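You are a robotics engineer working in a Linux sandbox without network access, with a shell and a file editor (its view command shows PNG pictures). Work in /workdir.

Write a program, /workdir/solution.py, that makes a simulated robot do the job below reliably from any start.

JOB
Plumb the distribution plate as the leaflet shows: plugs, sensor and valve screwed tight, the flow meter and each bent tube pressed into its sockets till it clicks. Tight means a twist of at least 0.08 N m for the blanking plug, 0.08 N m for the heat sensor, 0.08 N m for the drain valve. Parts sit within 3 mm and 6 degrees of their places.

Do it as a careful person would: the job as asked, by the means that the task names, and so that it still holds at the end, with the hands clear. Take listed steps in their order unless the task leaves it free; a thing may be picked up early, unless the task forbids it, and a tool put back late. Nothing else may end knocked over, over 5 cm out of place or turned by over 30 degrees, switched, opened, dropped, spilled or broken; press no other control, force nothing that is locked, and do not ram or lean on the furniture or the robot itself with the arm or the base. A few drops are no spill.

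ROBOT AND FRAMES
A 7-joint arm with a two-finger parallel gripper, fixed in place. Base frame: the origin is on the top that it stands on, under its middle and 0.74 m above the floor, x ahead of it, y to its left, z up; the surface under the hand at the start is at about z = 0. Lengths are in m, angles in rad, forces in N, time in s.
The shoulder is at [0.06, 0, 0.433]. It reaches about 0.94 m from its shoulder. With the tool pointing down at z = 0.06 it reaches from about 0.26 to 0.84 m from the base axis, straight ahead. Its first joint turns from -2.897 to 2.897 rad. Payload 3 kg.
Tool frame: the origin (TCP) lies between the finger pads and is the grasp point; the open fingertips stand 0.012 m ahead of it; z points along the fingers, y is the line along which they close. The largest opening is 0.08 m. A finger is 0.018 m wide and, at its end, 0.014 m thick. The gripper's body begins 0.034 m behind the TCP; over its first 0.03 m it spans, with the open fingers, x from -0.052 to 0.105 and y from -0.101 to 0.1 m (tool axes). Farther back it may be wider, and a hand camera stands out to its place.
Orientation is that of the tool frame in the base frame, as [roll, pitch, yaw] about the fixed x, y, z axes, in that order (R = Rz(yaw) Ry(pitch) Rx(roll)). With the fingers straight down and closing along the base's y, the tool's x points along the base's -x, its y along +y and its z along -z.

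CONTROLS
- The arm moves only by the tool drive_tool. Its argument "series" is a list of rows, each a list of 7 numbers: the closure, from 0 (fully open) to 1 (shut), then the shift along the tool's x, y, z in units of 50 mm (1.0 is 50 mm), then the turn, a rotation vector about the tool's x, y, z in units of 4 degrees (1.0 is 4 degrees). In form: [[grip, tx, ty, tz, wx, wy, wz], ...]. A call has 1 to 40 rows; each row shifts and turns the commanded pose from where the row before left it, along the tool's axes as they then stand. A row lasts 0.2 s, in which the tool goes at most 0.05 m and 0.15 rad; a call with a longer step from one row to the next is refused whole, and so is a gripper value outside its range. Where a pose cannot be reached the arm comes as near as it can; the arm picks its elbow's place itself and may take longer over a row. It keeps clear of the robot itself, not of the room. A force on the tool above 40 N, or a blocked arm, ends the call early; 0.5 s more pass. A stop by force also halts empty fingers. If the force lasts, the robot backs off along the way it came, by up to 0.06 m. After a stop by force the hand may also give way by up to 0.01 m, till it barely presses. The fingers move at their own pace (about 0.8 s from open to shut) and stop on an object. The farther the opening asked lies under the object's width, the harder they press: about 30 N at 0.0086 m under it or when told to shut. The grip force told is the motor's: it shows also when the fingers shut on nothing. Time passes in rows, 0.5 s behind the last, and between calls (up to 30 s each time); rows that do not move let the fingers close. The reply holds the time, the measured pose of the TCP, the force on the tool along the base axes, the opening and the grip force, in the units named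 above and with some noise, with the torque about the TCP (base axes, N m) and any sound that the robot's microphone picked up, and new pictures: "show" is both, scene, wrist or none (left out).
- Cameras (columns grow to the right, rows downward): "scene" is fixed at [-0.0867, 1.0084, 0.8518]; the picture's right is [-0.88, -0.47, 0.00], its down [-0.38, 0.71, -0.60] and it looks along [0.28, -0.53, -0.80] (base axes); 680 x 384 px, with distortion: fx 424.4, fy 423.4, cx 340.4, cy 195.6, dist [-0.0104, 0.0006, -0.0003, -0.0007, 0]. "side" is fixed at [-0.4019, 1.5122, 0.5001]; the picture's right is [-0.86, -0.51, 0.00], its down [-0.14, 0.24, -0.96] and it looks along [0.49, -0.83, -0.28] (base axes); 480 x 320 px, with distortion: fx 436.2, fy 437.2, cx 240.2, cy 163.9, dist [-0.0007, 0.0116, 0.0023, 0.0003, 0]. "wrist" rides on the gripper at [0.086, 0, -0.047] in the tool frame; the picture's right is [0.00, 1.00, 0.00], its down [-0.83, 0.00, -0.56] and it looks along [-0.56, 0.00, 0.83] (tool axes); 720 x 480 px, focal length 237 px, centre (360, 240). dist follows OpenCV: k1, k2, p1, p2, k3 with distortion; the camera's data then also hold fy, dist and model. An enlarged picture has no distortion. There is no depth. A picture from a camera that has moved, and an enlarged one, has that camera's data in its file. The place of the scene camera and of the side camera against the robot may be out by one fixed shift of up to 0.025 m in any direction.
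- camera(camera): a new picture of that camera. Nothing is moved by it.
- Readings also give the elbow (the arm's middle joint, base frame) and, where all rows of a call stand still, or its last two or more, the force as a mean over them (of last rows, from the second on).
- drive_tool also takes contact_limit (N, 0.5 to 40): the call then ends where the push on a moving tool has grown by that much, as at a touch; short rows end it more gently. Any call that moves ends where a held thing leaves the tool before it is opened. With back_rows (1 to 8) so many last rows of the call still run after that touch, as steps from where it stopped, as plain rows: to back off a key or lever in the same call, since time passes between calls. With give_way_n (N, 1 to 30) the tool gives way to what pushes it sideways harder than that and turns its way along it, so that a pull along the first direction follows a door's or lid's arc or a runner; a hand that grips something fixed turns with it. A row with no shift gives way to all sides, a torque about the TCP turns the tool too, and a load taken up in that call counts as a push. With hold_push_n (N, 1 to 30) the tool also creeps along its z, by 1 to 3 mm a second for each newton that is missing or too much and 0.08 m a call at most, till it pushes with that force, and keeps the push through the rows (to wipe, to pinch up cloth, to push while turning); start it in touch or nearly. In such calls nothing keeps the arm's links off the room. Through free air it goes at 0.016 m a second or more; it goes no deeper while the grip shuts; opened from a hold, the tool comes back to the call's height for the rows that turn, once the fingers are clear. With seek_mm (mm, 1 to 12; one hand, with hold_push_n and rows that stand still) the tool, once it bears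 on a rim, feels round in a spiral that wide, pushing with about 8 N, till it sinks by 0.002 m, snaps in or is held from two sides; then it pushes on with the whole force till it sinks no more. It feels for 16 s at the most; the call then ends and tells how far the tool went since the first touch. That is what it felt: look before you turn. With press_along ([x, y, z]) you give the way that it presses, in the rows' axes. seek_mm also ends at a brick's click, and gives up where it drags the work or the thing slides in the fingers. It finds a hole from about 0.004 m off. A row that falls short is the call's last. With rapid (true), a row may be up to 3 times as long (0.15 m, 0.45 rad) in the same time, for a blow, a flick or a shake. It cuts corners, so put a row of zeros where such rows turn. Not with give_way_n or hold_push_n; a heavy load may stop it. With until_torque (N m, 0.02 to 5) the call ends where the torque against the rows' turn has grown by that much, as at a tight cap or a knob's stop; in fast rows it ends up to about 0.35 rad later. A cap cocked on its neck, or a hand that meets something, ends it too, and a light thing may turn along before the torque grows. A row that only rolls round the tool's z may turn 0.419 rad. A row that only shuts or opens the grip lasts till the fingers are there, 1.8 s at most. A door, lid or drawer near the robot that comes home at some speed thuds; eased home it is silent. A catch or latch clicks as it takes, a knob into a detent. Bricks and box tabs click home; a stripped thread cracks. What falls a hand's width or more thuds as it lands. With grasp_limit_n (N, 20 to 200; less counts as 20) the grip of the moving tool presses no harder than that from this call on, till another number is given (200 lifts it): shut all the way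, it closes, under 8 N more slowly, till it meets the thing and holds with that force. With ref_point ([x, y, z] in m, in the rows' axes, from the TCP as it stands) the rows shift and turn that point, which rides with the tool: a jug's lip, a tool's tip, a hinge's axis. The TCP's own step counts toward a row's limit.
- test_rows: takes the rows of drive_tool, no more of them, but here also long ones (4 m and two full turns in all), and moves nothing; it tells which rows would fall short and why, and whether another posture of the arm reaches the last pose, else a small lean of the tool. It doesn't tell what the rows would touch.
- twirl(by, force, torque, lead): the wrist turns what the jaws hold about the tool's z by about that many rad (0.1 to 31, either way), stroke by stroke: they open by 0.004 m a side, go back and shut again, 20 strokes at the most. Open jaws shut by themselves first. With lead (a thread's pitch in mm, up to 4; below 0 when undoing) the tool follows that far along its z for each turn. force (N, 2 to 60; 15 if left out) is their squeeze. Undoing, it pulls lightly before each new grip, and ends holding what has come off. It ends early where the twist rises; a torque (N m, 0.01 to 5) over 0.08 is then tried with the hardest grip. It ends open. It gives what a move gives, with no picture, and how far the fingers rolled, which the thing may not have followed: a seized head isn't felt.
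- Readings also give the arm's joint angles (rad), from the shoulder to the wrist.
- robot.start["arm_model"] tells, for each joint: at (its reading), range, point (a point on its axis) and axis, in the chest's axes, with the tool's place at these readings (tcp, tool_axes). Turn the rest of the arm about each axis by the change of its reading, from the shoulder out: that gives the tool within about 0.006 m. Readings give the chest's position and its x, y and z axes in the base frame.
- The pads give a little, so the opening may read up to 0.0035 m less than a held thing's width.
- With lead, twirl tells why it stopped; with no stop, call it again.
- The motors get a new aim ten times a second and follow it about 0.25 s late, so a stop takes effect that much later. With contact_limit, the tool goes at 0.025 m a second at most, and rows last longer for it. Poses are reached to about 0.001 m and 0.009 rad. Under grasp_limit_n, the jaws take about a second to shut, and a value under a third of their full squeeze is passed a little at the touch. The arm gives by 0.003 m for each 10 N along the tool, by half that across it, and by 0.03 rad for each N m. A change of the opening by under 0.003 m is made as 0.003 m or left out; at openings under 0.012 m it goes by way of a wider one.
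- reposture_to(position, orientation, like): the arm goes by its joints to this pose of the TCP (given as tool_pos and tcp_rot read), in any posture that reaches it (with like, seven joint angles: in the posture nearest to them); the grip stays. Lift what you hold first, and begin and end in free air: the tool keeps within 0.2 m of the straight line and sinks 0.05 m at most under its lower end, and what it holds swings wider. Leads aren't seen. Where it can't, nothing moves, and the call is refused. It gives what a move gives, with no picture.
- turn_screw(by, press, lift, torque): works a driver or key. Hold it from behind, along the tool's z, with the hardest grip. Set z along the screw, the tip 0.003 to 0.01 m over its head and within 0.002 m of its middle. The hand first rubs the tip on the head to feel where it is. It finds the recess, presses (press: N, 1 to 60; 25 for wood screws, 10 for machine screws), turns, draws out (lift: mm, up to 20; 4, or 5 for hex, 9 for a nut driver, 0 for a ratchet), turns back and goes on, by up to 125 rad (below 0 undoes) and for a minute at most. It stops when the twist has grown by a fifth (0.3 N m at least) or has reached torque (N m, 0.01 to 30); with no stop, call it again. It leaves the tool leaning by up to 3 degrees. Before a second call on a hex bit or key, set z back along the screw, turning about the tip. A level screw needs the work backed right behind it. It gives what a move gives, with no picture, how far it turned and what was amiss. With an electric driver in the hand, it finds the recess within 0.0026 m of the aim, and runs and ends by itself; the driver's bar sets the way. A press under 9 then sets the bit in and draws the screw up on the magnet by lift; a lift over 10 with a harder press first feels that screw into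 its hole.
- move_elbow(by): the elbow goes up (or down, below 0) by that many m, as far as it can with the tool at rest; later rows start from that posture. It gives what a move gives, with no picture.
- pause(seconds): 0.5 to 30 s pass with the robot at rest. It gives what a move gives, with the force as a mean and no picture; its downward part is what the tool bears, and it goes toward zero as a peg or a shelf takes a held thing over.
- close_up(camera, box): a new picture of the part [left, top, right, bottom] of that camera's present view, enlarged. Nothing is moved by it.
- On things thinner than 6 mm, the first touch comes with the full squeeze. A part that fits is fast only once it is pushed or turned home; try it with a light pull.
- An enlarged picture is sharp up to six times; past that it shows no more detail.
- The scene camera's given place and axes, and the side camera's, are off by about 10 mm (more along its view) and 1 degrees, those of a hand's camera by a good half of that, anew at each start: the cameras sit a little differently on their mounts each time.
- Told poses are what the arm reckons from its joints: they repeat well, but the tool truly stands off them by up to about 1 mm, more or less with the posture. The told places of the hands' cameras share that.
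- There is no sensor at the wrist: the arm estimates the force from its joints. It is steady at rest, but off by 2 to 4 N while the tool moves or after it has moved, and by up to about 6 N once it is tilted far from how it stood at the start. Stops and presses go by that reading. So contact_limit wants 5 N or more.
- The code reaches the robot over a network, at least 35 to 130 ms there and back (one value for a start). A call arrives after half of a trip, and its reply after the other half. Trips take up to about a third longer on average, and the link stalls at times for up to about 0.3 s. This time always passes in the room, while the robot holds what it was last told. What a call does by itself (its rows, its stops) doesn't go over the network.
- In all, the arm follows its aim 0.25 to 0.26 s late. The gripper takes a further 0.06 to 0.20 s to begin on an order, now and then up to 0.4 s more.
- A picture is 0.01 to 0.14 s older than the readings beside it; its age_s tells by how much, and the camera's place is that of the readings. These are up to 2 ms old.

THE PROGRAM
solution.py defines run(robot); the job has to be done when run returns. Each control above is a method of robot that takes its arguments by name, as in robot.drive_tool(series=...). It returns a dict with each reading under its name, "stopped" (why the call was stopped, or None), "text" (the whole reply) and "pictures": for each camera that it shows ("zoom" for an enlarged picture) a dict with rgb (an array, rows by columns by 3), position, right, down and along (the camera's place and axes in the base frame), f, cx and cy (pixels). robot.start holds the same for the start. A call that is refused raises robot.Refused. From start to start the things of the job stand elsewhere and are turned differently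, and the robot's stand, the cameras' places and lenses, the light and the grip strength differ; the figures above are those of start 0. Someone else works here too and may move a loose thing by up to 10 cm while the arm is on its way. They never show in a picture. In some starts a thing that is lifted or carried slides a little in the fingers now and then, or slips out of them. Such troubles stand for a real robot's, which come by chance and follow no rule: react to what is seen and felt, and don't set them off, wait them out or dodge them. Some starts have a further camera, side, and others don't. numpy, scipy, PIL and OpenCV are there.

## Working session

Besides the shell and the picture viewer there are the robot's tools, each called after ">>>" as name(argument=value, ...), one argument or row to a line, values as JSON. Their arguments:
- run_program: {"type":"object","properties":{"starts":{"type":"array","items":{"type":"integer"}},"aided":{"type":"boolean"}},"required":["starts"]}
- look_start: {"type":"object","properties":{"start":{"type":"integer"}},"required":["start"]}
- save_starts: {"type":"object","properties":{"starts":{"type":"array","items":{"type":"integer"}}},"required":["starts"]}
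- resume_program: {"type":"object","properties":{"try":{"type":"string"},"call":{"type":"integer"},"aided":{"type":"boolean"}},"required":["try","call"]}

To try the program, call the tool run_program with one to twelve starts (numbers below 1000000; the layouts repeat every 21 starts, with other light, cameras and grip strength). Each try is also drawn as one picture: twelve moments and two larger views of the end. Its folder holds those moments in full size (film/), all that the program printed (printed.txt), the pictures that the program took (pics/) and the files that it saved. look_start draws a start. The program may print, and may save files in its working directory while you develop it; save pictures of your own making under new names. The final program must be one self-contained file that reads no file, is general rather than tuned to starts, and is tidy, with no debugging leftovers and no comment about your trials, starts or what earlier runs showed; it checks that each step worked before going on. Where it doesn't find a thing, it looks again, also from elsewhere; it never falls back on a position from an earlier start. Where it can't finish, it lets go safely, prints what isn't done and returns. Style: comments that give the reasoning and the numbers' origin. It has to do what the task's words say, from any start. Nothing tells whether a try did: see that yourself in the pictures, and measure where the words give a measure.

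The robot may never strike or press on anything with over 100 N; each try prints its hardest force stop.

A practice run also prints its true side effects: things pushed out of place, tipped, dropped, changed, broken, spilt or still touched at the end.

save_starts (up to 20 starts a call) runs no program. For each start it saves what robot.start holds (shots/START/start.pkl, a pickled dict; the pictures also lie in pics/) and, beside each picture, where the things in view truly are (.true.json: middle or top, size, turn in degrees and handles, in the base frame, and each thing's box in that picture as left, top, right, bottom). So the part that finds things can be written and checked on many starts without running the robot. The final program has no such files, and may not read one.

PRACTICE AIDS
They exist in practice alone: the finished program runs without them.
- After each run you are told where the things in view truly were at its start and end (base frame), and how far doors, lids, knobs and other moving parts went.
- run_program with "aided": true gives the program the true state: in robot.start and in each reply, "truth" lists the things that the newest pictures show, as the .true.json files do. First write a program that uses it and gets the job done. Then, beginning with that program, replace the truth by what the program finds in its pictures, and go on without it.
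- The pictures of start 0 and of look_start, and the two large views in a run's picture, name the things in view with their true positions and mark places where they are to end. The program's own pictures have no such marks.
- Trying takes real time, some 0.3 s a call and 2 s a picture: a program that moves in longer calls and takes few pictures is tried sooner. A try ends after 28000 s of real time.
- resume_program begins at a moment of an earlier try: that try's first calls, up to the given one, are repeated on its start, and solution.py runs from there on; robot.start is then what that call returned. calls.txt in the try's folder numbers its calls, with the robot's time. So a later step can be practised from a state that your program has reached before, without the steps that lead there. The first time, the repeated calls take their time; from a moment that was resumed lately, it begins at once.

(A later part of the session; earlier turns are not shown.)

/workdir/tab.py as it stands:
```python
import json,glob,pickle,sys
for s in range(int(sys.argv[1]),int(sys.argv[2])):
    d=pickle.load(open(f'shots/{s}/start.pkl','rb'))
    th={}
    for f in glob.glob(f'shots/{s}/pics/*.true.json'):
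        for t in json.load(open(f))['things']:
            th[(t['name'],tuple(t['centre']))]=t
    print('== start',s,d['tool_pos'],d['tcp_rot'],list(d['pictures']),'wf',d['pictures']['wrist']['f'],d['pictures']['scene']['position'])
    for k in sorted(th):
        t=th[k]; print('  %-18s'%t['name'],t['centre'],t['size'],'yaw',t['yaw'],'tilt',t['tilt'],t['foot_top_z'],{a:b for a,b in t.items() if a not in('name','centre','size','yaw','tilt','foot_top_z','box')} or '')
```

```bash
cd /workdir; python3 tab.py 11 23
```

```text
== start 11 [0.359, 0.2633, 0.3592] [3.14, 0.0, -3.142] ['scene', 'wrist', 'side'] wf 236.6 [0.7621 0.8577 0.7765]
  blanking plug      [0.268, 0.008, 0.008] [0.019, 0.019, 0.016] yaw -85.0 tilt 0 [0.0, 0.016] 
  blanking plug      [0.32, 0.017, 0.008] [0.019, 0.019, 0.016] yaw -66.0 tilt 0 [0.0, 0.016] 
  blanking plug      [0.447, -0.106, 0.008] [0.019, 0.019, 0.016] yaw 106.0 tilt 0 [0.0, 0.016] 
  blue bent tube     [0.595, 0.072, 0.025] [0.014, 0.118, 0.049] yaw 145.0 tilt 0 [0.0, 0.049] 
  drain valve        [0.378, -0.053, 0.023] [0.021, 0.021, 0.038] yaw -54.0 tilt 18 [0.001, 0.045] 
  flow meter         [0.48, -0.052, 0.021] [0.072, 0.028, 0.042] yaw -22.0 tilt 0 [0.0, 0.042] 
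  gold bent tube     [0.623, 0.308, 0.041] [0.121, 0.069, 0.073] yaw -72.0 tilt 0 [0.004, 0.077] 
  green bent tube    [0.663, 0.336, 0.04] [0.171, 0.069, 0.073] yaw -63.0 tilt 0 [0.004, 0.077] 
  heat sensor        [0.152, -0.221, 0.014] [0.018, 0.018, 0.029] yaw 3.0 tilt 0 [0.0, 0.029] 
  orange bent tube   [0.277, -0.256, 0.024] [0.07, 0.12, 0.093] yaw 100.0 tilt 65 [-0.048, 0.097] 
  red bent tube      [0.246, 0.165, 0.025] [0.068, 0.014, 0.049] yaw -153.0 tilt 0 [0.0, 0.049] 
  silver bent tube   [0.697, 0.369, 0.052] [0.17, 0.119, 0.096] yaw -11.0 tilt 0 [0.004, 0.1] 
  white bent tube    [0.324, 0.241, 0.026] [0.068, 0.068, 0.052] yaw 103.0 tilt 0 [0.0, 0.052] 
== start 12 [0.2399, 0.3578, 0.2898] [-3.141, 0.0, 3.14] ['scene', 'wrist', 'side'] wf 236.6 [0.901  1.0087 0.9835]
  blanking plug      [0.358, 0.224, 0.008] [0.019, 0.019, 0.016] yaw 163.0 tilt 0 [0.0, 0.016] 
  blanking plug      [0.405, -0.229, 0.008] [0.019, 0.019, 0.016] yaw 13.0 tilt 0 [0.0, 0.016] 
  blanking plug      [0.487, -0.086, 0.008] [0.019, 0.019, 0.016] yaw 15.0 tilt 0 [0.0, 0.016] 
  blue bent tube     [0.535, -0.087, 0.025] [0.014, 0.118, 0.049] yaw -46.0 tilt 0 [0.0, 0.049] 
  drain valve        [0.264, -0.248, 0.019] [0.021, 0.021, 0.038] yaw -169.0 tilt 0 [0.0, 0.038] 
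  flow meter         [0.421, -0.088, 0.022] [0.072, 0.028, 0.042] yaw 135.0 tilt 24 [-0.003, 0.047] 
  gold bent tube     [0.505, 0.297, 0.04] [0.121, 0.069, 0.073] yaw -67.0 tilt 3 [0.0, 0.08] 
  green bent tube    [0.698, 0.301, 0.04] [0.171, 0.069, 0.073] yaw -63.0 tilt 0 [0.004, 0.077] 
  heat sensor        [0.484, -0.26, 0.014] [0.018, 0.018, 0.029] yaw -147.0 tilt 0 [0.0, 0.029] 
  orange bent tube   [0.276, -0.171, 0.051] [0.07, 0.12, 0.093] yaw -135.0 tilt 0 [0.004, 0.097] 
  red bent tube      [0.62, 0.058, 0.025] [0.068, 0.014, 0.049] yaw 44.0 tilt 0 [0.0, 0.049] 
  silver bent tube   [0.732, 0.334, 0.052] [0.17, 0.119, 0.096] yaw -11.0 tilt 0 [0.004, 0.1] 
  white bent tube    [0.25, 0.158, 0.026] [0.068, 0.068, 0.052] yaw 32.0 tilt 0 [0.0, 0.052] 
== start 13 [0.5391, -0.1476, 0.28] [3.142, 0.0, 3.142] ['scene', 'wrist', 'side'] wf 236.6 [-0.2369 -0.2172  0.7496]
  blanking plug      [0.308, -0.093, 0.008] [0.019, 0.019, 0.016] yaw -101.0 tilt 0 [0.0, 0.016] 
  blanking plug      [0.401, -0.071, 0.008] [0.019, 0.019, 0.016] yaw -151.0 tilt 0 [0.0, 0.016] 
  blanking plug      [0.464, -0.128, 0.008] [0.019, 0.019, 0.016] yaw 100.0 tilt 0 [0.0, 0.016] 
  blue bent tube     [0.66, -0.28, 0.029] [0.014, 0.118, 0.049] yaw 180.0 tilt 0 [0.004, 0.053] 
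  drain valve        [0.285, -0.318, 0.019] [0.021, 0.021, 0.038] yaw -6.0 tilt 0 [0.0, 0.038] 
  flow meter         [0.225, -0.385, 0.025] [0.072, 0.028, 0.042] yaw 180.0 tilt 0 [0.004, 0.046] 
  gold bent tube     [0.709, -0.272, 0.041] [0.121, 0.069, 0.073] yaw -117.0 tilt 0 [0.004, 0.077] 
  green bent tube    [0.516, -0.406, 0.036] [0.171, 0.069, 0.073] yaw 178.0 tilt 0 [0.0, 0.073] 
  heat sensor        [0.144, -0.463, 0.014] [0.018, 0.018, 0.029] yaw -21.0 tilt 0 [0.0, 0.029] 
  leaflet            [0.514, -0.558, 0.133] [0.42, 0.193, 0.265] yaw 180.0 tilt 0 [0.0, 0.265] 
  orange bent tube   [0.124, -0.316, 0.051] [0.07, 0.12, 0.093] yaw -180.0 tilt 0 [0.004, 0.097] 
  red bent tube      [0.289, -0.227, 0.028] [0.068, 0.014, 0.049] yaw -91.0 tilt 7 [-0.001, 0.057] 
  silver bent tube   [0.804, -0.281, 0.052] [0.17, 0.119, 0.096] yaw -56.0 tilt 0 [0.004, 0.1] 
  white bent tube    [0.2, -0.3, 0.03] [0.068, 0.068, 0.052] yaw -135.0 tilt 0 [0.004, 0.056] 
== start 14 [0.2029, -0.3438, 0.3379] [-3.142, 0.0, 3.142] ['scene', 'wrist', 'side'] wf 236.6 [1.2932 0.5723 0.8962]
  blanking plug      [0.039, -0.432, 0.008] [0.019, 0.019, 0.016] yaw 3.0 tilt 0 [0.0, 0.016] 
  blanking plug      [0.261, -0.135, 0.008] [0.019, 0.019, 0.016] yaw 31.0 tilt 0 [0.0, 0.016] 
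  blanking plug      [0.41, -0.111, 0.008] [0.019, 0.019, 0.016] yaw 150.0 tilt 0 [0.0, 0.016] 
  blue bent tube     [0.594, -0.402, 0.025] [0.014, 0.118, 0.049] yaw -47.0 tilt 0 [0.0, 0.049] 
  drain valve        [0.126, -0.508, 0.019] [0.021, 0.021, 0.038] yaw 21.0 tilt 0 [0.0, 0.038] 
  flow meter         [0.133, -0.461, 0.014] [0.072, 0.028, 0.042] yaw -47.0 tilt 90 [0.0, 0.028] 
  gold bent tube     [0.709, -0.272, 0.041] [0.121, 0.069, 0.073] yaw -117.0 tilt 0 [0.004, 0.077] 
  green bent tube    [0.757, -0.281, 0.04] [0.171, 0.069, 0.073] yaw -108.0 tilt 0 [0.004, 0.077] 
  heat sensor        [0.13, -0.19, 0.02] [0.018, 0.018, 0.029] yaw 0.0 tilt 0 [0.005, 0.034] 
  leaflet            [0.459, -0.584, 0.133] [0.42, 0.193, 0.265] yaw -180.0 tilt 0 [0.0, 0.265] 
  orange bent tube   [0.124, -0.316, 0.051] [0.07, 0.12, 0.093] yaw -180.0 tilt 0 [0.004, 0.097] 
  red bent tube      [0.431, -0.038, 0.025] [0.068, 0.014, 0.049] yaw -166.0 tilt 0 [0.0, 0.049] 
  silver bent tube   [0.804, -0.281, 0.052] [0.17, 0.119, 0.096] yaw -56.0 tilt 0 [0.004, 0.1] 
  white bent tube    [0.482, -0.414, 0.026] [0.068, 0.068, 0.052] yaw -19.0 tilt 0 [0.0, 0.052] 
== start 15 [0.4525, -0.1735, 0.2913] [3.142, -0.002, -3.142] ['scene', 'wrist', 'side'] wf 236.6 [1.0217 0.185  0.7791]
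  blanking plug      [0.026, -0.25, 0.008] [0.019, 0.019, 0.016] yaw 152.0 tilt 0 [0.0, 0.016] 
  blanking plug      [0.181, -0.526, 0.008] [0.019, 0.019, 0.016] yaw 135.0 tilt 0 [0.0, 0.016] 
  blanking plug      [0.28, -0.199, 0.01] [0.019, 0.019, 0.016] yaw 114.0 tilt 23 [-0.002, 0.022] 
  blue bent tube     [0.66, -0.28, 0.029] [0.014, 0.118, 0.049] yaw 180.0 tilt 0 [0.004, 0.053] 
  drain valve        [0.278, -0.234, 0.01] [0.021, 0.021, 0.038] yaw -145.0 tilt 90 [-0.003, 0.023] 
  flow meter         [0.121, -0.437, 0.022] [0.072, 0.028, 0.042] yaw -102.0 tilt 2 [0.0, 0.044] 
  gold bent tube     [0.423, -0.114, 0.037] [0.121, 0.069, 0.073] yaw 117.0 tilt 0 [0.0, 0.073] 
  green bent tube    [0.757, -0.281, 0.04] [0.171, 0.069, 0.073] yaw -108.0 tilt 0 [0.004, 0.077] 
  heat sensor        [0.13, -0.19, 0.02] [0.018, 0.018, 0.029] yaw 0.0 tilt 0 [0.005, 0.034] 
  leaflet            [0.483, -0.569, 0.133] [0.42, 0.193, 0.265] yaw -179.0 tilt 0 [0.0, 0.265] 
  orange bent tube   [0.124, -0.316, 0.051] [0.07, 0.12, 0.093] yaw -180.0 tilt 0 [0.004, 0.097] 
  red bent tube      [0.332, -0.085, 0.025] [0.068, 0.014, 0.049] yaw 105.0 tilt 0 [0.0, 0.049] 
  silver bent tube   [0.804, -0.281, 0.052] [0.17, 0.119, 0.096] yaw -56.0 tilt 0 [0.004, 0.1] 
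  white bent tube    [0.488, -0.401, 0.026] [0.068, 0.068, 0.052] yaw 147.0 tilt 0 [0.0, 0.052] 
== start 16 [0.4561, -0.2022, 0.2695] [-3.141, 0.0, -3.142] ['scene', 'wrist', 'side'] wf 236.6 [1.1704 0.1736 0.7555]
  blanking plug      [0.118, -0.54, 0.008] [0.019, 0.019, 0.016] yaw -102.0 tilt 0 [0.0, 0.016] 
  blanking plug      [0.142, -0.417, 0.008] [0.019, 0.019, 0.016] yaw 74.0 tilt 0 [0.0, 0.016] 
  blanking plug      [0.223, -0.132, 0.008] [0.019, 0.019, 0.016] yaw 101.0 tilt 0 [0.0, 0.016] 
  blue bent tube     [0.66, -0.28, 0.029] [0.014, 0.118, 0.049] yaw 180.0 tilt 0 [0.004, 0.053] 
  drain valve        [0.09, -0.19, 0.024] [0.021, 0.021, 0.038] yaw 0.0 tilt 0 [0.005, 0.043] 
  flow meter         [0.511, -0.439, 0.021] [0.072, 0.028, 0.042] yaw -172.0 tilt 0 [0.0, 0.042] 
  gold bent tube     [0.709, -0.272, 0.041] [0.121, 0.069, 0.073] yaw -117.0 tilt 0 [0.004, 0.077] 
  green bent tube    [0.757, -0.281, 0.04] [0.171, 0.069, 0.073] yaw -108.0 tilt 0 [0.004, 0.077] 
  heat sensor        [0.445, -0.093, 0.014] [0.018, 0.018, 0.029] yaw -37.0 tilt 0 [0.0, 0.029] 
  leaflet            [0.456, -0.577, 0.133] [0.42, 0.193, 0.265] yaw -180.0 tilt 0 [0.0, 0.265] 
  orange bent tube   [0.124, -0.316, 0.051] [0.07, 0.12, 0.093] yaw -180.0 tilt 0 [0.004, 0.097] 
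  red bent tube      [0.428, -0.429, 0.025] [0.068, 0.014, 0.049] yaw 100.0 tilt 0 [0.0, 0.049] 
  silver bent tube   [0.804, -0.281, 0.052] [0.17, 0.119, 0.096] yaw -56.0 tilt 0 [0.004, 0.1] 
  white bent tube    [0.2, -0.3, 0.03] [0.068, 0.068, 0.052] yaw -135.0 tilt 0 [0.004, 0.056] 
== start 17 [0.404, -0.2861, 0.3174] [3.141, 0.0, 3.141] ['scene', 'wrist', 'side'] wf 236.6 [1.0099 0.0895 0.8372]
  blanking plug      [0.031, -0.223, 0.008] [0.019, 0.019, 0.016] yaw -83.0 tilt 0 [0.0, 0.016] 
  blanking plug      [0.208, -0.445, 0.008] [0.019, 0.019, 0.016] yaw -153.0 tilt 0 [0.0, 0.016] 
  blanking plug      [0.276, -0.113, 0.008] [0.019, 0.019, 0.016] yaw -89.0 tilt 0 [0.0, 0.016] 
  blue bent tube     [0.66, -0.28, 0.029] [0.014, 0.118, 0.049] yaw 180.0 tilt 0 [0.004, 0.053] 
  drain valve        [0.311, -0.055, 0.019] [0.021, 0.021, 0.038] yaw 16.0 tilt 0 [0.0, 0.038] 
  flow meter         [0.292, -0.426, 0.014] [0.072, 0.028, 0.042] yaw 40.0 tilt 90 [0.0, 0.028] 
  gold bent tube     [0.709, -0.272, 0.041] [0.121, 0.069, 0.073] yaw -117.0 tilt 0 [0.004, 0.077] 
  green bent tube    [0.757, -0.281, 0.04] [0.171, 0.069, 0.073] yaw -108.0 tilt 0 [0.004, 0.077] 
  heat sensor        [0.439, -0.111, 0.014] [0.018, 0.018, 0.029] yaw -99.0 tilt 0 [0.0, 0.029] 
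  leaflet            [0.455, -0.574, 0.133] [0.42, 0.193, 0.265] yaw 180.0 tilt 0 [0.0, 0.265] 
  orange bent tube   [0.124, -0.316, 0.051] [0.07, 0.12, 0.093] yaw -180.0 tilt 0 [0.004, 0.097] 
  red bent tube      [0.25, -0.31, 0.029] [0.068, 0.014, 0.049] yaw -90.0 tilt 0 [0.004, 0.053] 
  silver bent tube   [0.804, -0.281, 0.052] [0.17, 0.119, 0.096] yaw -56.0 tilt 0 [0.004, 0.1] 
  white bent tube    [0.413, -0.416, 0.026] [0.068, 0.068, 0.052] yaw -62.0 tilt 0 [0.0, 0.052] 
== start 18 [-0.0659, 0.4049, 0.3552] [-3.142, 0.0, -3.141] ['scene', 'wrist', 'side'] wf 236.6 [-0.3191  1.0748  0.6769]
  blanking plug      [0.109, 0.327, 0.008] [0.019, 0.019, 0.016] yaw 91.0 tilt 0 [0.0, 0.016] 
  blanking plug      [0.15, 0.25, 0.008] [0.019, 0.019, 0.016] yaw -20.0 tilt 0 [0.0, 0.016] 
  blanking plug      [0.277, 0.027, 0.008] [0.019, 0.019, 0.016] yaw -138.0 tilt 0 [0.0, 0.016] 
  blue bent tube     [0.141, 0.605, 0.028] [0.014, 0.118, 0.049] yaw 108.0 tilt 4 [0.0, 0.056] 
  drain valve        [0.226, 0.194, 0.019] [0.021, 0.021, 0.038] yaw -11.0 tilt 0 [0.0, 0.038] 
  flow meter         [0.447, 0.196, 0.021] [0.072, 0.028, 0.042] yaw -27.0 tilt 0 [0.0, 0.042] 
  gold bent tube     [0.272, 0.709, 0.041] [0.121, 0.069, 0.073] yaw -27.0 tilt 0 [0.004, 0.077] 
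  green bent tube    [0.28, 0.757, 0.04] [0.171, 0.069, 0.073] yaw -18.0 tilt 0 [0.004, 0.077] 
  heat sensor        [0.486, 0.09, 0.014] [0.018, 0.018, 0.029] yaw -32.0 tilt 0 [0.0, 0.029] 
  orange bent tube   [0.316, 0.124, 0.051] [0.07, 0.12, 0.093] yaw -90.0 tilt 0 [0.004, 0.097] 
  red bent tube      [0.403, 0.402, 0.025] [0.068, 0.014, 0.049] yaw -135.0 tilt 0 [0.0, 0.049] 
  silver bent tube   [0.281, 0.804, 0.052] [0.17, 0.119, 0.096] yaw 34.0 tilt 0 [0.004, 0.1] 
  white bent tube    [0.3, 0.2, 0.03] [0.068, 0.068, 0.052] yaw -45.0 tilt 0 [0.004, 0.056] 
== start 19 [0.1225, 0.379, 0.3399] [-3.142, 0.0, -3.142] ['scene', 'wrist', 'side'] wf 236.6 [-0.2876  1.0592  0.7371]
  blanking plug      [0.19, 0.17, 0.013] [0.019, 0.019, 0.016] yaw 90.0 tilt 0 [0.005, 0.021] 
  blanking plug      [0.295, 0.284, 0.008] [0.019, 0.019, 0.016] yaw -104.0 tilt 0 [0.0, 0.016] 
  blanking plug      [0.41, 0.456, 0.008] [0.019, 0.019, 0.016] yaw 160.0 tilt 0 [0.0, 0.016] 
  blue bent tube     [0.28, 0.66, 0.029] [0.014, 0.118, 0.049] yaw -90.0 tilt 0 [0.004, 0.053] 
  drain valve        [0.41, 0.283, 0.019] [0.021, 0.021, 0.038] yaw -156.0 tilt 0 [0.0, 0.038] 
  flow meter         [0.149, 0.365, 0.021] [0.072, 0.028, 0.042] yaw 83.0 tilt 0 [0.0, 0.042] 
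  gold bent tube     [0.189, 0.593, 0.037] [0.121, 0.069, 0.073] yaw -173.0 tilt 0 [0.0, 0.073] 
  green bent tube    [0.28, 0.757, 0.04] [0.171, 0.069, 0.073] yaw -18.0 tilt 0 [0.004, 0.077] 
  heat sensor        [0.457, 0.19, 0.014] [0.018, 0.018, 0.029] yaw -173.0 tilt 0 [0.0, 0.029] 
  orange bent tube   [0.316, 0.124, 0.051] [0.07, 0.12, 0.093] yaw -90.0 tilt 0 [0.004, 0.097] 
  red bent tube      [0.053, 0.38, 0.025] [0.068, 0.014, 0.049] yaw 10.0 tilt 0 [0.0, 0.049] 
  silver bent tube   [0.281, 0.804, 0.052] [0.17, 0.119, 0.096] yaw 34.0 tilt 0 [0.004, 0.1] 
  white bent tube    [0.3, 0.2, 0.03] [0.068, 0.068, 0.052] yaw -45.0 tilt 0 [0.004, 0.056] 
== start 20 [0.4835, 0.0405, 0.3563] [3.141, 0.0, 3.141] ['scene', 'wrist', 'side'] wf 236.6 [0.7153 0.8252 0.8091]
  blanking plug      [0.25, 0.19, 0.008] [0.019, 0.019, 0.016] yaw 178.0 tilt 0 [0.0, 0.016] 
  blanking plug      [0.338, 0.239, 0.008] [0.019, 0.019, 0.016] yaw 9.0 tilt 0 [0.0, 0.016] 
  blanking plug      [0.371, 0.031, 0.008] [0.019, 0.019, 0.016] yaw 66.0 tilt 0 [0.0, 0.016] 
  blue bent tube     [0.665, 0.269, 0.029] [0.014, 0.118, 0.049] yaw -135.0 tilt 0 [0.004, 0.053] 
  drain valve        [0.478, -0.234, 0.019] [0.021, 0.021, 0.038] yaw 113.0 tilt 0 [0.0, 0.038] 
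  flow meter         [0.633, 0.026, 0.021] [0.072, 0.028, 0.042] yaw 88.0 tilt 0 [0.0, 0.042] 
  gold bent tube     [0.694, 0.308, 0.041] [0.121, 0.069, 0.073] yaw -72.0 tilt 0 [0.004, 0.077] 
  green bent tube    [0.734, 0.336, 0.04] [0.171, 0.069, 0.073] yaw -63.0 tilt 0 [0.004, 0.077] 
  heat sensor        [0.278, -0.249, 0.014] [0.018, 0.018, 0.029] yaw -103.0 tilt 0 [0.0, 0.029] 
  leaflet            [0.727, -0.084, 0.133] [0.42, 0.193, 0.265] yaw -135.0 tilt 0 [0.0, 0.265] 
  orange bent tube   [0.311, -0.136, 0.051] [0.07, 0.12, 0.093] yaw -135.0 tilt 0 [0.004, 0.097] 
  red bent tube      [0.517, -0.208, 0.025] [0.068, 0.014, 0.049] yaw -50.0 tilt 0 [0.0, 0.049] 
  silver bent tube   [0.767, 0.369, 0.052] [0.17, 0.119, 0.096] yaw -11.0 tilt 0 [0.004, 0.1] 
  white bent tube    [0.354, -0.071, 0.03] [0.068, 0.068, 0.052] yaw -90.0 tilt 0 [0.004, 0.056] 
== start 21 [0.2101, 0.3861, 0.3263] [3.141, 0.0, 3.141] ['scene', 'wrist', 'side'] wf 236.6 [-0.0215  0.929   0.9349]
  blanking plug      [0.352, 0.007, 0.008] [0.019, 0.019, 0.016] yaw 16.0 tilt 0 [0.0, 0.016] 
  blanking plug      [0.448, 0.339, 0.008] [0.019, 0.019, 0.016] yaw -145.0 tilt 0 [0.0, 0.016] 
  blanking plug      [0.449, 0.419, 0.008] [0.019, 0.019, 0.016] yaw -161.0 tilt 0 [0.0, 0.016] 
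  blue bent tube     [0.444, 0.556, 0.025] [0.014, 0.118, 0.049] yaw -9.0 tilt 0 [0.0, 0.049] 
  drain valve        [0.19, 0.09, 0.024] [0.021, 0.021, 0.038] yaw 90.0 tilt 0 [0.005, 0.043] 
  flow meter         [0.453, 0.231, 0.014] [0.072, 0.028, 0.042] yaw 86.0 tilt 90 [0.0, 0.028] 
  gold bent tube     [0.169, 0.599, 0.037] [0.121, 0.069, 0.073] yaw 1.0 tilt 0 [0.0, 0.073] 
  green bent tube    [0.28, 0.757, 0.04] [0.171, 0.069, 0.073] yaw -18.0 tilt 0 [0.004, 0.077] 
  heat sensor        [0.224, 0.291, 0.014] [0.018, 0.018, 0.029] yaw 17.0 tilt 0 [0.0, 0.029] 
  leaflet            [0.583, 0.418, 0.133] [0.42, 0.193, 0.265] yaw -90.0 tilt 0 [0.0, 0.265] 
  orange bent tube   [0.316, 0.124, 0.051] [0.07, 0.12, 0.093] yaw -90.0 tilt 0 [0.004, 0.097] 
  red bent tube      [0.478, 0.153, 0.025] [0.068, 0.014, 0.049] yaw -45.0 tilt 0 [0.0, 0.049] 
  silver bent tube   [0.281, 0.804, 0.052] [0.17, 0.119, 0.096] yaw 34.0 tilt 0 [0.004, 0.1] 
  white bent tube    [0.054, 0.312, 0.026] [0.068, 0.068, 0.052] yaw 137.0 tilt 0 [0.0, 0.052] 
== start 22 [0.3623, 0.2746, 0.3561] [3.142, 0.001, -3.141] ['scene', 'wrist', 'side'] wf 236.6 [-0.0494  1.2377  0.702 ]
  blanking plug      [0.05, 0.39, 0.008] [0.019, 0.019, 0.016] yaw 41.0 tilt 0 [0.0, 0.016] 
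  blanking plug      [0.101, 0.494, 0.008] [0.019, 0.019, 0.016] yaw 131.0 tilt 0 [0.0, 0.016] 
  blanking plug      [0.451, 0.322, 0.008] [0.019, 0.019, 0.016] yaw -56.0 tilt 0 [0.0, 0.016] 
  blue bent tube     [0.422, 0.57, 0.025] [0.014, 0.118, 0.049] yaw -7.0 tilt 0 [0.0, 0.049] 
  drain valve        [0.226, 0.284, 0.019] [0.021, 0.021, 0.038] yaw -118.0 tilt 0 [0.0, 0.038] 
  flow meter         [0.439, 0.13, 0.022] [0.072, 0.028, 0.042] yaw 166.0 tilt 2 [0.0, 0.044] 
  gold bent tube     [0.195, 0.596, 0.037] [0.121, 0.069, 0.073] yaw -171.0 tilt 0 [0.0, 0.073] 
  green bent tube    [0.28, 0.757, 0.04] [0.171, 0.069, 0.073] yaw -18.0 tilt 0 [0.004, 0.077] 
  heat sensor        [0.449, 0.27, 0.014] [0.018, 0.018, 0.029] yaw -168.0 tilt 0 [0.0, 0.029] 
  leaflet            [0.578, 0.467, 0.133] [0.42, 0.193, 0.265] yaw -89.0 tilt 0 [0.0, 0.265] 
  orange bent tube   [0.316, 0.124, 0.051] [0.07, 0.12, 0.093] yaw -90.0 tilt 0 [0.004, 0.097] 
  red bent tube      [0.31, 0.25, 0.029] [0.068, 0.014, 0.049] yaw 0.0 tilt 0 [0.004, 0.053] 
  silver bent tube   [0.281, 0.804, 0.052] [0.17, 0.119, 0.096] yaw 34.0 tilt 0 [0.004, 0.1] 
  white bent tube    [0.3, 0.2, 0.03] [0.068, 0.068, 0.052] yaw -45.0 tilt 0 [0.004, 0.056] 
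```

```bash
cd /workdir; cat > solution.py <<'E'
import numpy as np, cv2, pickle
from scipy.spatial.transform import Rotation as Rot
def pose(r):
    return np.array(r['tool_pos']), Rot.from_euler('xyz', r['tcp_rot']).as_matrix()
def rows(p0,R0,p1,R1,g,step=0.04,ang=0.12):
    rv=Rot.from_matrix(R0.T@R1).as_rotvec()
    n=max(1,int(np.ceil(max(np.linalg.norm(p1-p0)/step,np.linalg.norm(rv)/ang))))
    out=[];R=R0
    for i in range(n):
        out.append([g,*(R.T@(p1-p0)/n/0.05),*(np.degrees(rv/n)/4)])
        R=R@Rot.from_rotvec(rv/n).as_matrix()
    return [[float(x) for x in r] for r in out]
def down(yaw):
    return Rot.from_euler('xyz',[np.pi,0,np.pi+yaw]).as_matrix()
def run(robot):
    r=robot.start
    def go(p,R,g=0):
        nonlocal r
        rr=rows(*pose(r),np.array(p),R,g)
        for i in range(0,len(rr),40):
            r=robot.drive_tool(series=rr[i:i+40])
        print(r['text'])
    z=robot.close_up(camera='scene',box=[110,0,310,210])
    print(z['text']); print({k:v for k,v in z['pictures']['zoom'].items() if k!='rgb'})
    go([0.40,0.42,0.30],down(0)@Rot.from_euler('y',-25,degrees=True).as_matrix())
    c=robot.camera(camera='wrist'); print(c['text'])
    for box in ([180,100,540,340],[240,140,360,220],[300,200,420,280]):
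        z=robot.close_up(camera='wrist',box=box)
        print(z['text']); print({k:(v if k!='rgb' else v.shape) for k,v in z['pictures']['zoom'].items()})
    go([0.36,0.42,0.25],down(0)@Rot.from_euler('y',34,degrees=True).as_matrix())
    c=robot.camera(camera='wrist'); print(c['text'])
    z=robot.close_up(camera='wrist',box=[180,100,540,340])
E
```

```text
(no output)
```

>>> run_program(
  starts=[0],
  aided=true,
)

```text
start 0: the program ran to its end; ended at 4 s after 9 calls; force stops 0; side effects: none; picture: runs/004_start0/film.png
truly, at the start (base frame, m): blanking plug middle [0.449, 0.419, 0.008], turned -161.0 degrees; blanking plug middle [0.448, 0.339, 0.008], turned -145.0 degrees; blanking plug middle [0.352, 0.007, 0.008], turned 16.0 degrees; heat sensor middle [0.224, 0.291, 0.014], turned 17.0 degrees; drain valve middle [0.19, 0.09, 0.024], turned 90.0 degrees; flow meter middle [0.453, 0.231, 0.014], turned 86.0 degrees; red bent tube middle [0.478, 0.153, 0.025], turned -45.0 degrees; white bent tube middle [0.054, 0.312, 0.026], turned 137.0 degrees; blue bent tube middle [0.444, 0.556, 0.025], turned -9.0 degrees; gold bent tube middle [0.169, 0.599, 0.037], turned 1.0 degrees; green bent tube middle [0.28, 0.757, 0.04], turned -18.0 degrees; orange bent tube middle [0.316, 0.124, 0.051], turned -90.0 degrees; silver bent tube middle [0.281, 0.804, 0.052], turned 34.0 degrees; leaflet middle [0.583, 0.418, 0.133], turned -90.0 degrees
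truly, at the end (base frame, m): blanking plug middle [0.449, 0.419, 0.008], turned -161.0 degrees; blanking plug middle [0.448, 0.339, 0.008], turned -145.0 degrees; heat sensor middle [0.224, 0.291, 0.014], turned 17.0 degrees; drain valve middle [0.19, 0.09, 0.024], turned 90.0 degrees; flow meter middle [0.453, 0.231, 0.014], turned 86.0 degrees; red bent tube middle [0.478, 0.153, 0.025], turned -45.0 degrees; white bent tube middle [0.054, 0.312, 0.026], turned 137.0 degrees; blue bent tube middle [0.444, 0.556, 0.025], turned -9.0 degrees; gold bent tube middle [0.169, 0.599, 0.037], turned 1.0 degrees; green bent tube middle [0.28, 0.757, 0.04], turned -18.0 degrees; orange bent tube middle [0.316, 0.124, 0.051], turned -90.0 degrees; silver bent tube middle [0.281, 0.804, 0.052], turned 34.0 degrees; leaflet middle [0.583, 0.418, 0.133], turned -90.0 degrees
1.82 times; it has an f, cx and cy of its own
{'position': array([-0.0867,  1.0084,  0.8518]), 'right': array([-0.8808, -0.4736,  0.    ]), 'down': array([-0.3797,  0.7061, -0.5977]), 'along': array([ 0.2831, -0.5264, -0.8017]), 'f': 773.3, 'cx': 578.2, 'cy': 358.4, 'age_s': 0.051}
t: 1.4
tool_pos: [0.4007, 0.42, 0.2999]
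tcp_rot: [3.138, 0.436, 3.136]
ft_force: [-1.2, -1.8, -1.5]
ft_torque: [0.12, -0.07, 0.14]
grip_width: 0.0801
gripper_force: 0.1
joint angles: [0.916, 0.105, 0.005, 2.372, -0.757, 0.511, 1.566]
elbow: [0.1298, 0.0919, 0.739]
joints allow a turn about the tool's z of: [0.524, -5.236]
chest position: [0.0001, -0.0001, 0.4331]
chest axes: [[1.0, 0.0, 0.0], [0.0, 1.0, 0.0], [0.0, 0.0, 1.0]]
taken
2.00 times; it has an f, cx and cy of its own
{'position': array([0.3037, 0.4219, 0.3066]), 'right': array([0.0032, 1.    , 0.0043]), 'down': array([ 0.5112, -0.0053,  0.8595]), 'along': array([ 8.595e-01, -6.000e-04, -5.112e-01]), 'f': 473.2, 'cx': 360.0, 'cy': 280.0, 'age_s': 0.026, 'rgb': (480, 720, 3)}
6.00 times; it has an f, cx and cy of its own
{'position': array([0.3036, 0.4218, 0.3065]), 'right': array([0.003 , 1.    , 0.0044]), 'down': array([ 0.5113, -0.0053,  0.8594]), 'along': array([ 8.594e-01, -3.000e-04, -5.113e-01]), 'f': 1419.5, 'cx': 720.0, 'cy': 600.0, 'age_s': 0.043, 'rgb': (480, 720, 3)}
6.00 times; it has an f, cx and cy of its own
{'position': array([0.3035, 0.4218, 0.3065]), 'right': array([0.0029, 1.    , 0.0045]), 'down': array([ 0.5114, -0.0054,  0.8593]), 'along': array([ 8.593e-01, -1.000e-04, -5.114e-01]), 'f': 1419.5, 'cx': 360.0, 'cy': 240.0, 'age_s': 0.036, 'rgb': (480, 720, 3)}
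t: 4.0
tool_pos: [0.3598, 0.4199, 0.2502]
tcp_rot: [-3.14, -0.593, -3.138]
ft_force: [-3.6, 1.7, -1.6]
ft_torque: [0.03, -0.07, -0.04]
grip_width: 0.0801
gripper_force: 0.0
joint angles: [0.632, 0.396, 0.194, 2.023, 0.375, 1.182, 0.599]
elbow: [0.209, 0.129, 0.6929]
joints allow a turn about the tool's z of: [1.571, -5.061]
chest position: [0.0001, -0.0001, 0.4331]
chest axes: [[1.0, 0.0, 0.0], [0.0, 1.0, 0.0], [0.0, 0.0, 1.0]]
taken
```

```bash
cd /workdir; ls -R runs/004_start0; cat runs/004_start0/calls.txt
```

```text
runs/004_start0:
calls.txt
film
film.png
pics
printed.txt
solution.py

runs/004_start0/film:
00_0s.png
01_0s.png
02_0s.png
03_0s.png
04_0s.png
05_0s.png
06_4s.png
07_4s.png
08_4s.png
09_4s.png
10_4s.png
11_4s.png

runs/004_start0/pics:
000_scene.json
000_scene.png
000_side.json
000_side.png
000_wrist.json
000_wrist.png
001_zoom.json
001_zoom.png
003_wrist.json
003_wrist.png
004_zoom.json
004_zoom.png
005_zoom.json
005_zoom.png
006_zoom.json
006_zoom.png
008_wrist.json
008_wrist.png
009_zoom.json
009_zoom.png
1 0.0 s close_up
2 1.4 s drive_tool
3 1.5 s camera
4 1.5 s close_up
5 1.6 s close_up
6 1.6 s close_up
7 4.0 s drive_tool
8 4.0 s camera
9 4.1 s close_up
```

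View /workdir/runs/004_start0/film.png

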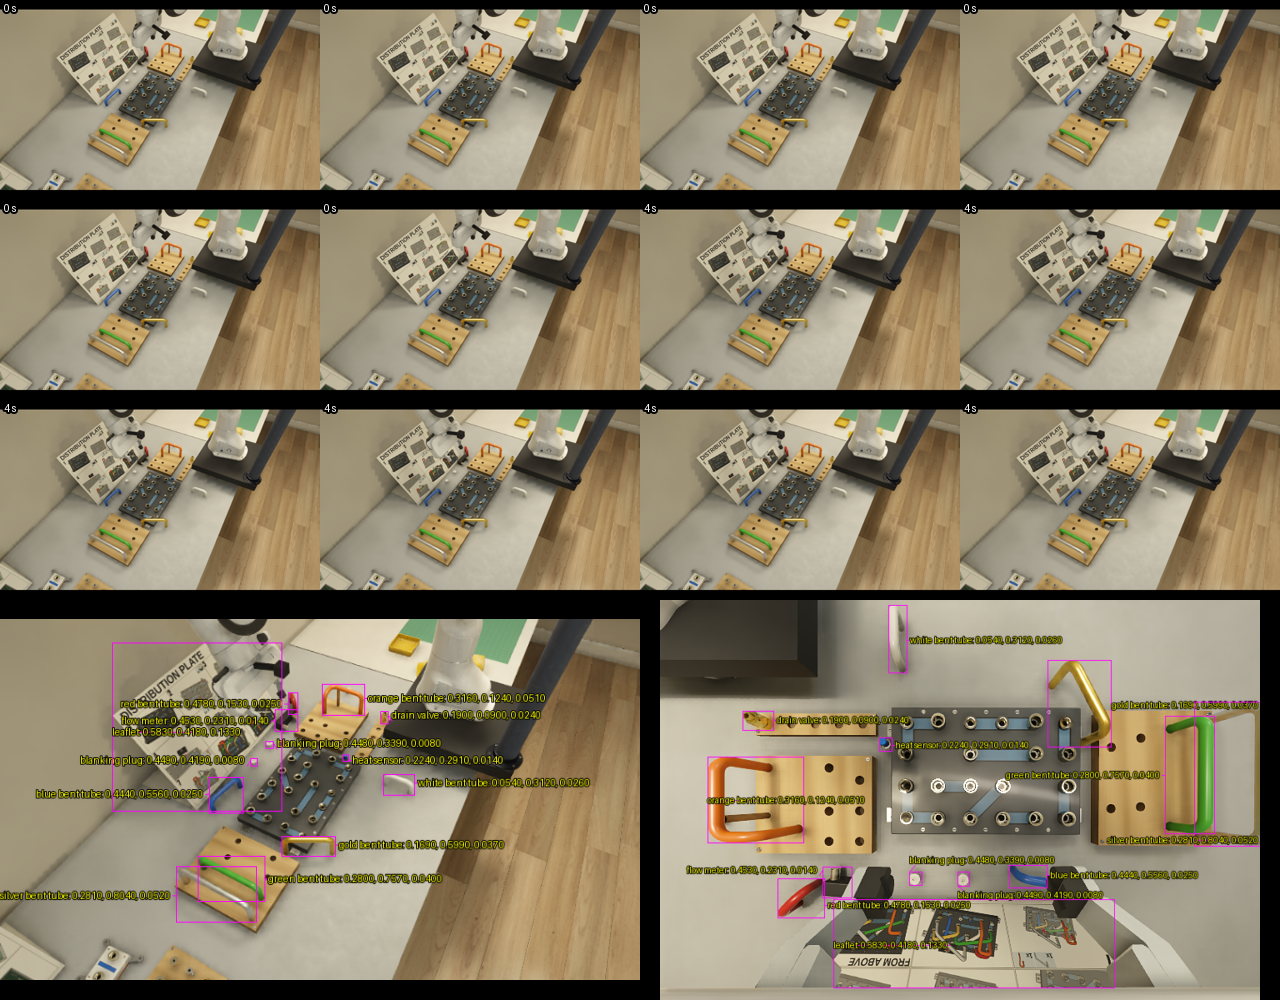

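```bash
cd /workdir; python3 -c "
import cv2,numpy as np
a=[cv2.imread(f'runs/004_start0/pics/{n}.png')[::-1,::-1] for n in ['003_wrist','004_zoom','005_zoom','006_zoom']]
cv2.imwrite('pics/a.png',np.vstack([np.hstack(a[:2]),np.hstack(a[2:])]))
"
```

```text
(no output)
```

View /workdir/pics/a.png

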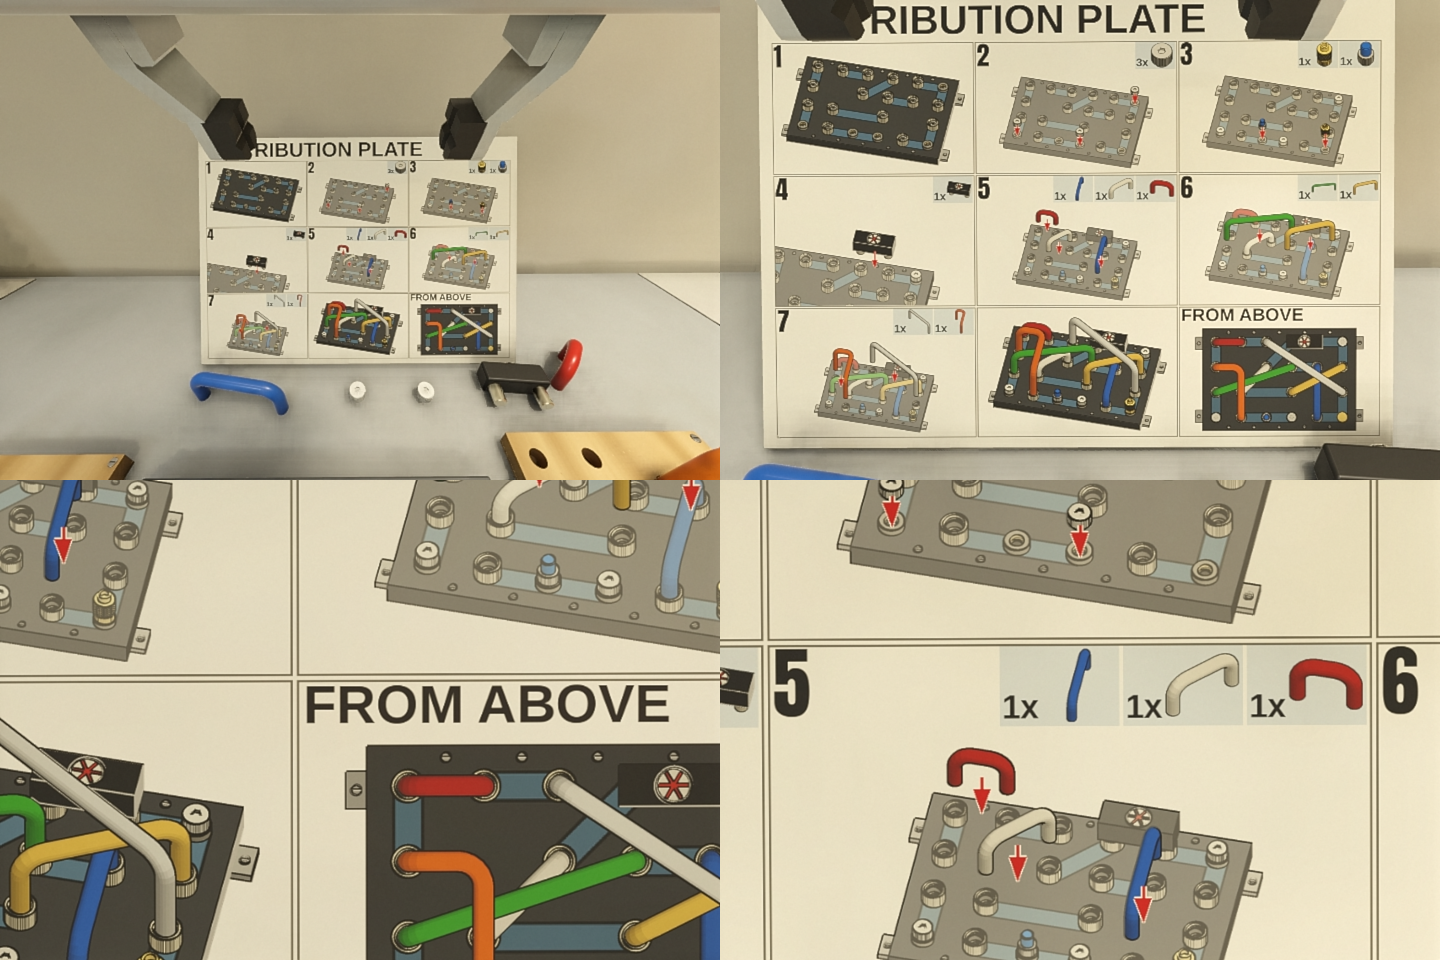

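View /workdir/runs/004_start0/pics/009_zoom.png

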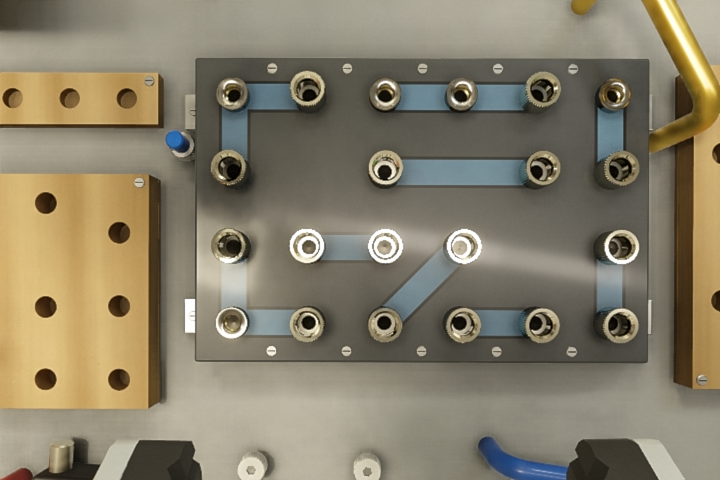

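```bash
cd /workdir; cat > base_dev.py <<'E'
import numpy as np, cv2, pickle
from scipy.spatial.transform import Rotation as Rot
def pose(r):
    return np.array(r['tool_pos']), Rot.from_euler('xyz', r['tcp_rot']).as_matrix()
def rows(p0,R0,p1,R1,g,step=0.04,ang=0.12):
    rv=Rot.from_matrix(R0.T@R1).as_rotvec()
    n=max(1,int(np.ceil(max(np.linalg.norm(p1-p0)/step,np.linalg.norm(rv)/ang))))
    out=[];R=R0
    for i in range(n):
        out.append([g,*(R.T@(p1-p0)/n/0.05),*(np.degrees(rv/n)/4)])
        R=R@Rot.from_rotvec(rv/n).as_matrix()
    return [[float(x) for x in r] for r in out]
def down(yaw):
    return Rot.from_euler('xyz',[np.pi,0,np.pi+yaw]).as_matrix()
def pitch(d): return Rot.from_euler('y',d,degrees=True).as_matrix()
CAMP=np.array([0.086,0,-0.047])
def proj(c,P):
    d=np.asarray(P)-c['position']
    z=d@c['along']
    return np.stack([c['cx']+c['f']*(d@c['right'])/z,c['cy']+c['f']*(d@c['down'])/z],-1)
class Arm:
    def __init__(s,robot):
        s.robot=robot; s.r=robot.start; s.g=0
    def go(s,p,R,g=None,step=0.04,**k):
        if g is not None: s.g=g
        rr=rows(*pose(s.r),np.array(p),R,s.g,step)
        for i in range(0,len(rr),40):
            s.r=s.robot.drive_tool(series=rr[i:i+40],**k)
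        return s.r
    def zoom(s,P,half):
        c=s.robot.camera(camera='wrist')['pictures']['wrist'] if not hasattr(s,'c') or s.cr is not s.r else s.c
        s.c=c; s.cr=s.r
        u,v=proj(c,P)
        w=half; h=half*2/3
        u=np.clip(u,w,720-w); v=np.clip(v,h,480-h)
        return s.robot.close_up(camera='wrist',box=[int(u-w),int(v-h),int(u+w),int(v+h)])
E
cat base_dev.py > solution.py; cat >> solution.py <<'E'
def run(robot):
    a=Arm(robot)
    a.go([0.40,0.42,0.30],down(0)@pitch(-25))
    for j in range(3):
      for i in range(3):
        u=720-(257+102*i); v=480-(193+66*j)
        robot.close_up(camera='wrist',box=[u-60,v-40,u+60,v+40])
    a.go([0.40,0.30,0.20],down(0)@pitch(0))
    for t in robot.start['truth']:
        print(t)
    a.go([0.40,0.30,0.16],down(0)@pitch(0))
    a.zoom([0.448,0.339,0.008],60)
    a.zoom([0.453,0.231,0.014],70)
    a.go([0.26,0.25,0.2],down(0)@pitch(0))
    a.zoom([0.224,0.291,0.014],60)
    a.zoom([0.19,0.09,0.024],60)
    a.zoom([0.316,0.124,0.05],120)
    a.go([0.30,0.36,0.14],down(0)@pitch(0))
    a.zoom([0.26,0.33,0.03],90)
    a.zoom([0.33,0.33,0.03],90)
E
```

```text
(no output)
```

>>> run_program(
  starts=[0],
  aided=true,
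)

```text
start 0: the program ran to its end; ended at 7 s after 24 calls; force stops 0; side effects: none; picture: runs/005_start0/film.png
truly, at the start (base frame, m): blanking plug middle [0.449, 0.419, 0.008], turned -161.0 degrees; blanking plug middle [0.448, 0.339, 0.008], turned -145.0 degrees; blanking plug middle [0.352, 0.007, 0.008], turned 16.0 degrees; heat sensor middle [0.224, 0.291, 0.014], turned 17.0 degrees; drain valve middle [0.19, 0.09, 0.024], turned 90.0 degrees; flow meter middle [0.453, 0.231, 0.014], turned 86.0 degrees; red bent tube middle [0.478, 0.153, 0.025], turned -45.0 degrees; white bent tube middle [0.054, 0.312, 0.026], turned 137.0 degrees; blue bent tube middle [0.444, 0.556, 0.025], turned -9.0 degrees; gold bent tube middle [0.169, 0.599, 0.037], turned 1.0 degrees; green bent tube middle [0.28, 0.757, 0.04], turned -18.0 degrees; orange bent tube middle [0.316, 0.124, 0.051], turned -90.0 degrees; silver bent tube middle [0.281, 0.804, 0.052], turned 34.0 degrees; leaflet middle [0.583, 0.418, 0.133], turned -90.0 degrees
truly, at the end (base frame, m): blanking plug middle [0.449, 0.419, 0.008], turned -161.0 degrees; blanking plug middle [0.448, 0.339, 0.008], turned -145.0 degrees; blanking plug middle [0.352, 0.007, 0.008], turned 16.0 degrees; heat sensor middle [0.224, 0.291, 0.014], turned 17.0 degrees; drain valve middle [0.19, 0.09, 0.024], turned 90.0 degrees; flow meter middle [0.453, 0.231, 0.014], turned 86.0 degrees; red bent tube middle [0.478, 0.153, 0.025], turned -45.0 degrees; white bent tube middle [0.054, 0.312, 0.026], turned 137.0 degrees; blue bent tube middle [0.444, 0.556, 0.025], turned -9.0 degrees; gold bent tube middle [0.169, 0.599, 0.037], turned 1.0 degrees; green bent tube middle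 [0.28, 0.757, 0.04], turned -18.0 degrees; orange bent tube middle [0.316, 0.124, 0.051], turned -90.0 degrees; silver bent tube middle [0.281, 0.804, 0.052], turned 34.0 degrees; leaflet middle [0.583, 0.418, 0.133], turned -90.0 degrees
{'name': 'blanking plug', 'centre': [0.449, 0.419, 0.008], 'size': [0.019, 0.019, 0.016], 'yaw': -161.0, 'tilt': 0, 'foot_top_z': [0.0, 0.016]}
{'name': 'blanking plug', 'centre': [0.448, 0.339, 0.008], 'size': [0.019, 0.019, 0.016], 'yaw': -145.0, 'tilt': 0, 'foot_top_z': [0.0, 0.016]}
{'name': 'blanking plug', 'centre': [0.352, 0.007, 0.008], 'size': [0.019, 0.019, 0.016], 'yaw': 16.0, 'tilt': 0, 'foot_top_z': [0.0, 0.016]}
{'name': 'heat sensor', 'centre': [0.224, 0.291, 0.014], 'size': [0.018, 0.018, 0.029], 'yaw': 17.0, 'tilt': 0, 'foot_top_z': [0.0, 0.029]}
{'name': 'drain valve', 'centre': [0.19, 0.09, 0.024], 'size': [0.021, 0.021, 0.038], 'yaw': 90.0, 'tilt': 0, 'foot_top_z': [0.005, 0.043]}
{'name': 'flow meter', 'centre': [0.453, 0.231, 0.014], 'size': [0.072, 0.028, 0.042], 'yaw': 86.0, 'tilt': 90, 'foot_top_z': [0.0, 0.028]}
{'name': 'red bent tube', 'centre': [0.478, 0.153, 0.025], 'size': [0.068, 0.014, 0.049], 'yaw': -45.0, 'tilt': 0, 'foot_top_z': [0.0, 0.049]}
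{'name': 'white bent tube', 'centre': [0.054, 0.312, 0.026], 'size': [0.068, 0.068, 0.052], 'yaw': 137.0, 'tilt': 0, 'foot_top_z': [0.0, 0.052]}
{'name': 'blue bent tube', 'centre': [0.444, 0.556, 0.025], 'size': [0.014, 0.118, 0.049], 'yaw': -9.0, 'tilt': 0, 'foot_top_z': [0.0, 0.049]}
{'name': 'gold bent tube', 'centre': [0.169, 0.599, 0.037], 'size': [0.121, 0.069, 0.073], 'yaw': 1.0, 'tilt': 0, 'foot_top_z': [0.0, 0.073]}
{'name': 'green bent tube', 'centre': [0.28, 0.757, 0.04], 'size': [0.171, 0.069, 0.073], 'yaw': -18.0, 'tilt': 0, 'foot_top_z': [0.004, 0.077]}
{'name': 'orange bent tube', 'centre': [0.316, 0.124, 0.051], 'size': [0.07, 0.12, 0.093], 'yaw': -90.0, 'tilt': 0, 'foot_top_z': [0.004, 0.097]}
{'name': 'silver bent tube', 'centre': [0.281, 0.804, 0.052], 'size': [0.17, 0.119, 0.096], 'yaw': 34.0, 'tilt': 0, 'foot_top_z': [0.004, 0.1]}
{'name': 'leaflet', 'centre': [0.583, 0.418, 0.133], 'size': [0.42, 0.193, 0.265], 'yaw': -90.0, 'tilt': 0, 'foot_top_z': [0.0, 0.265]}
```

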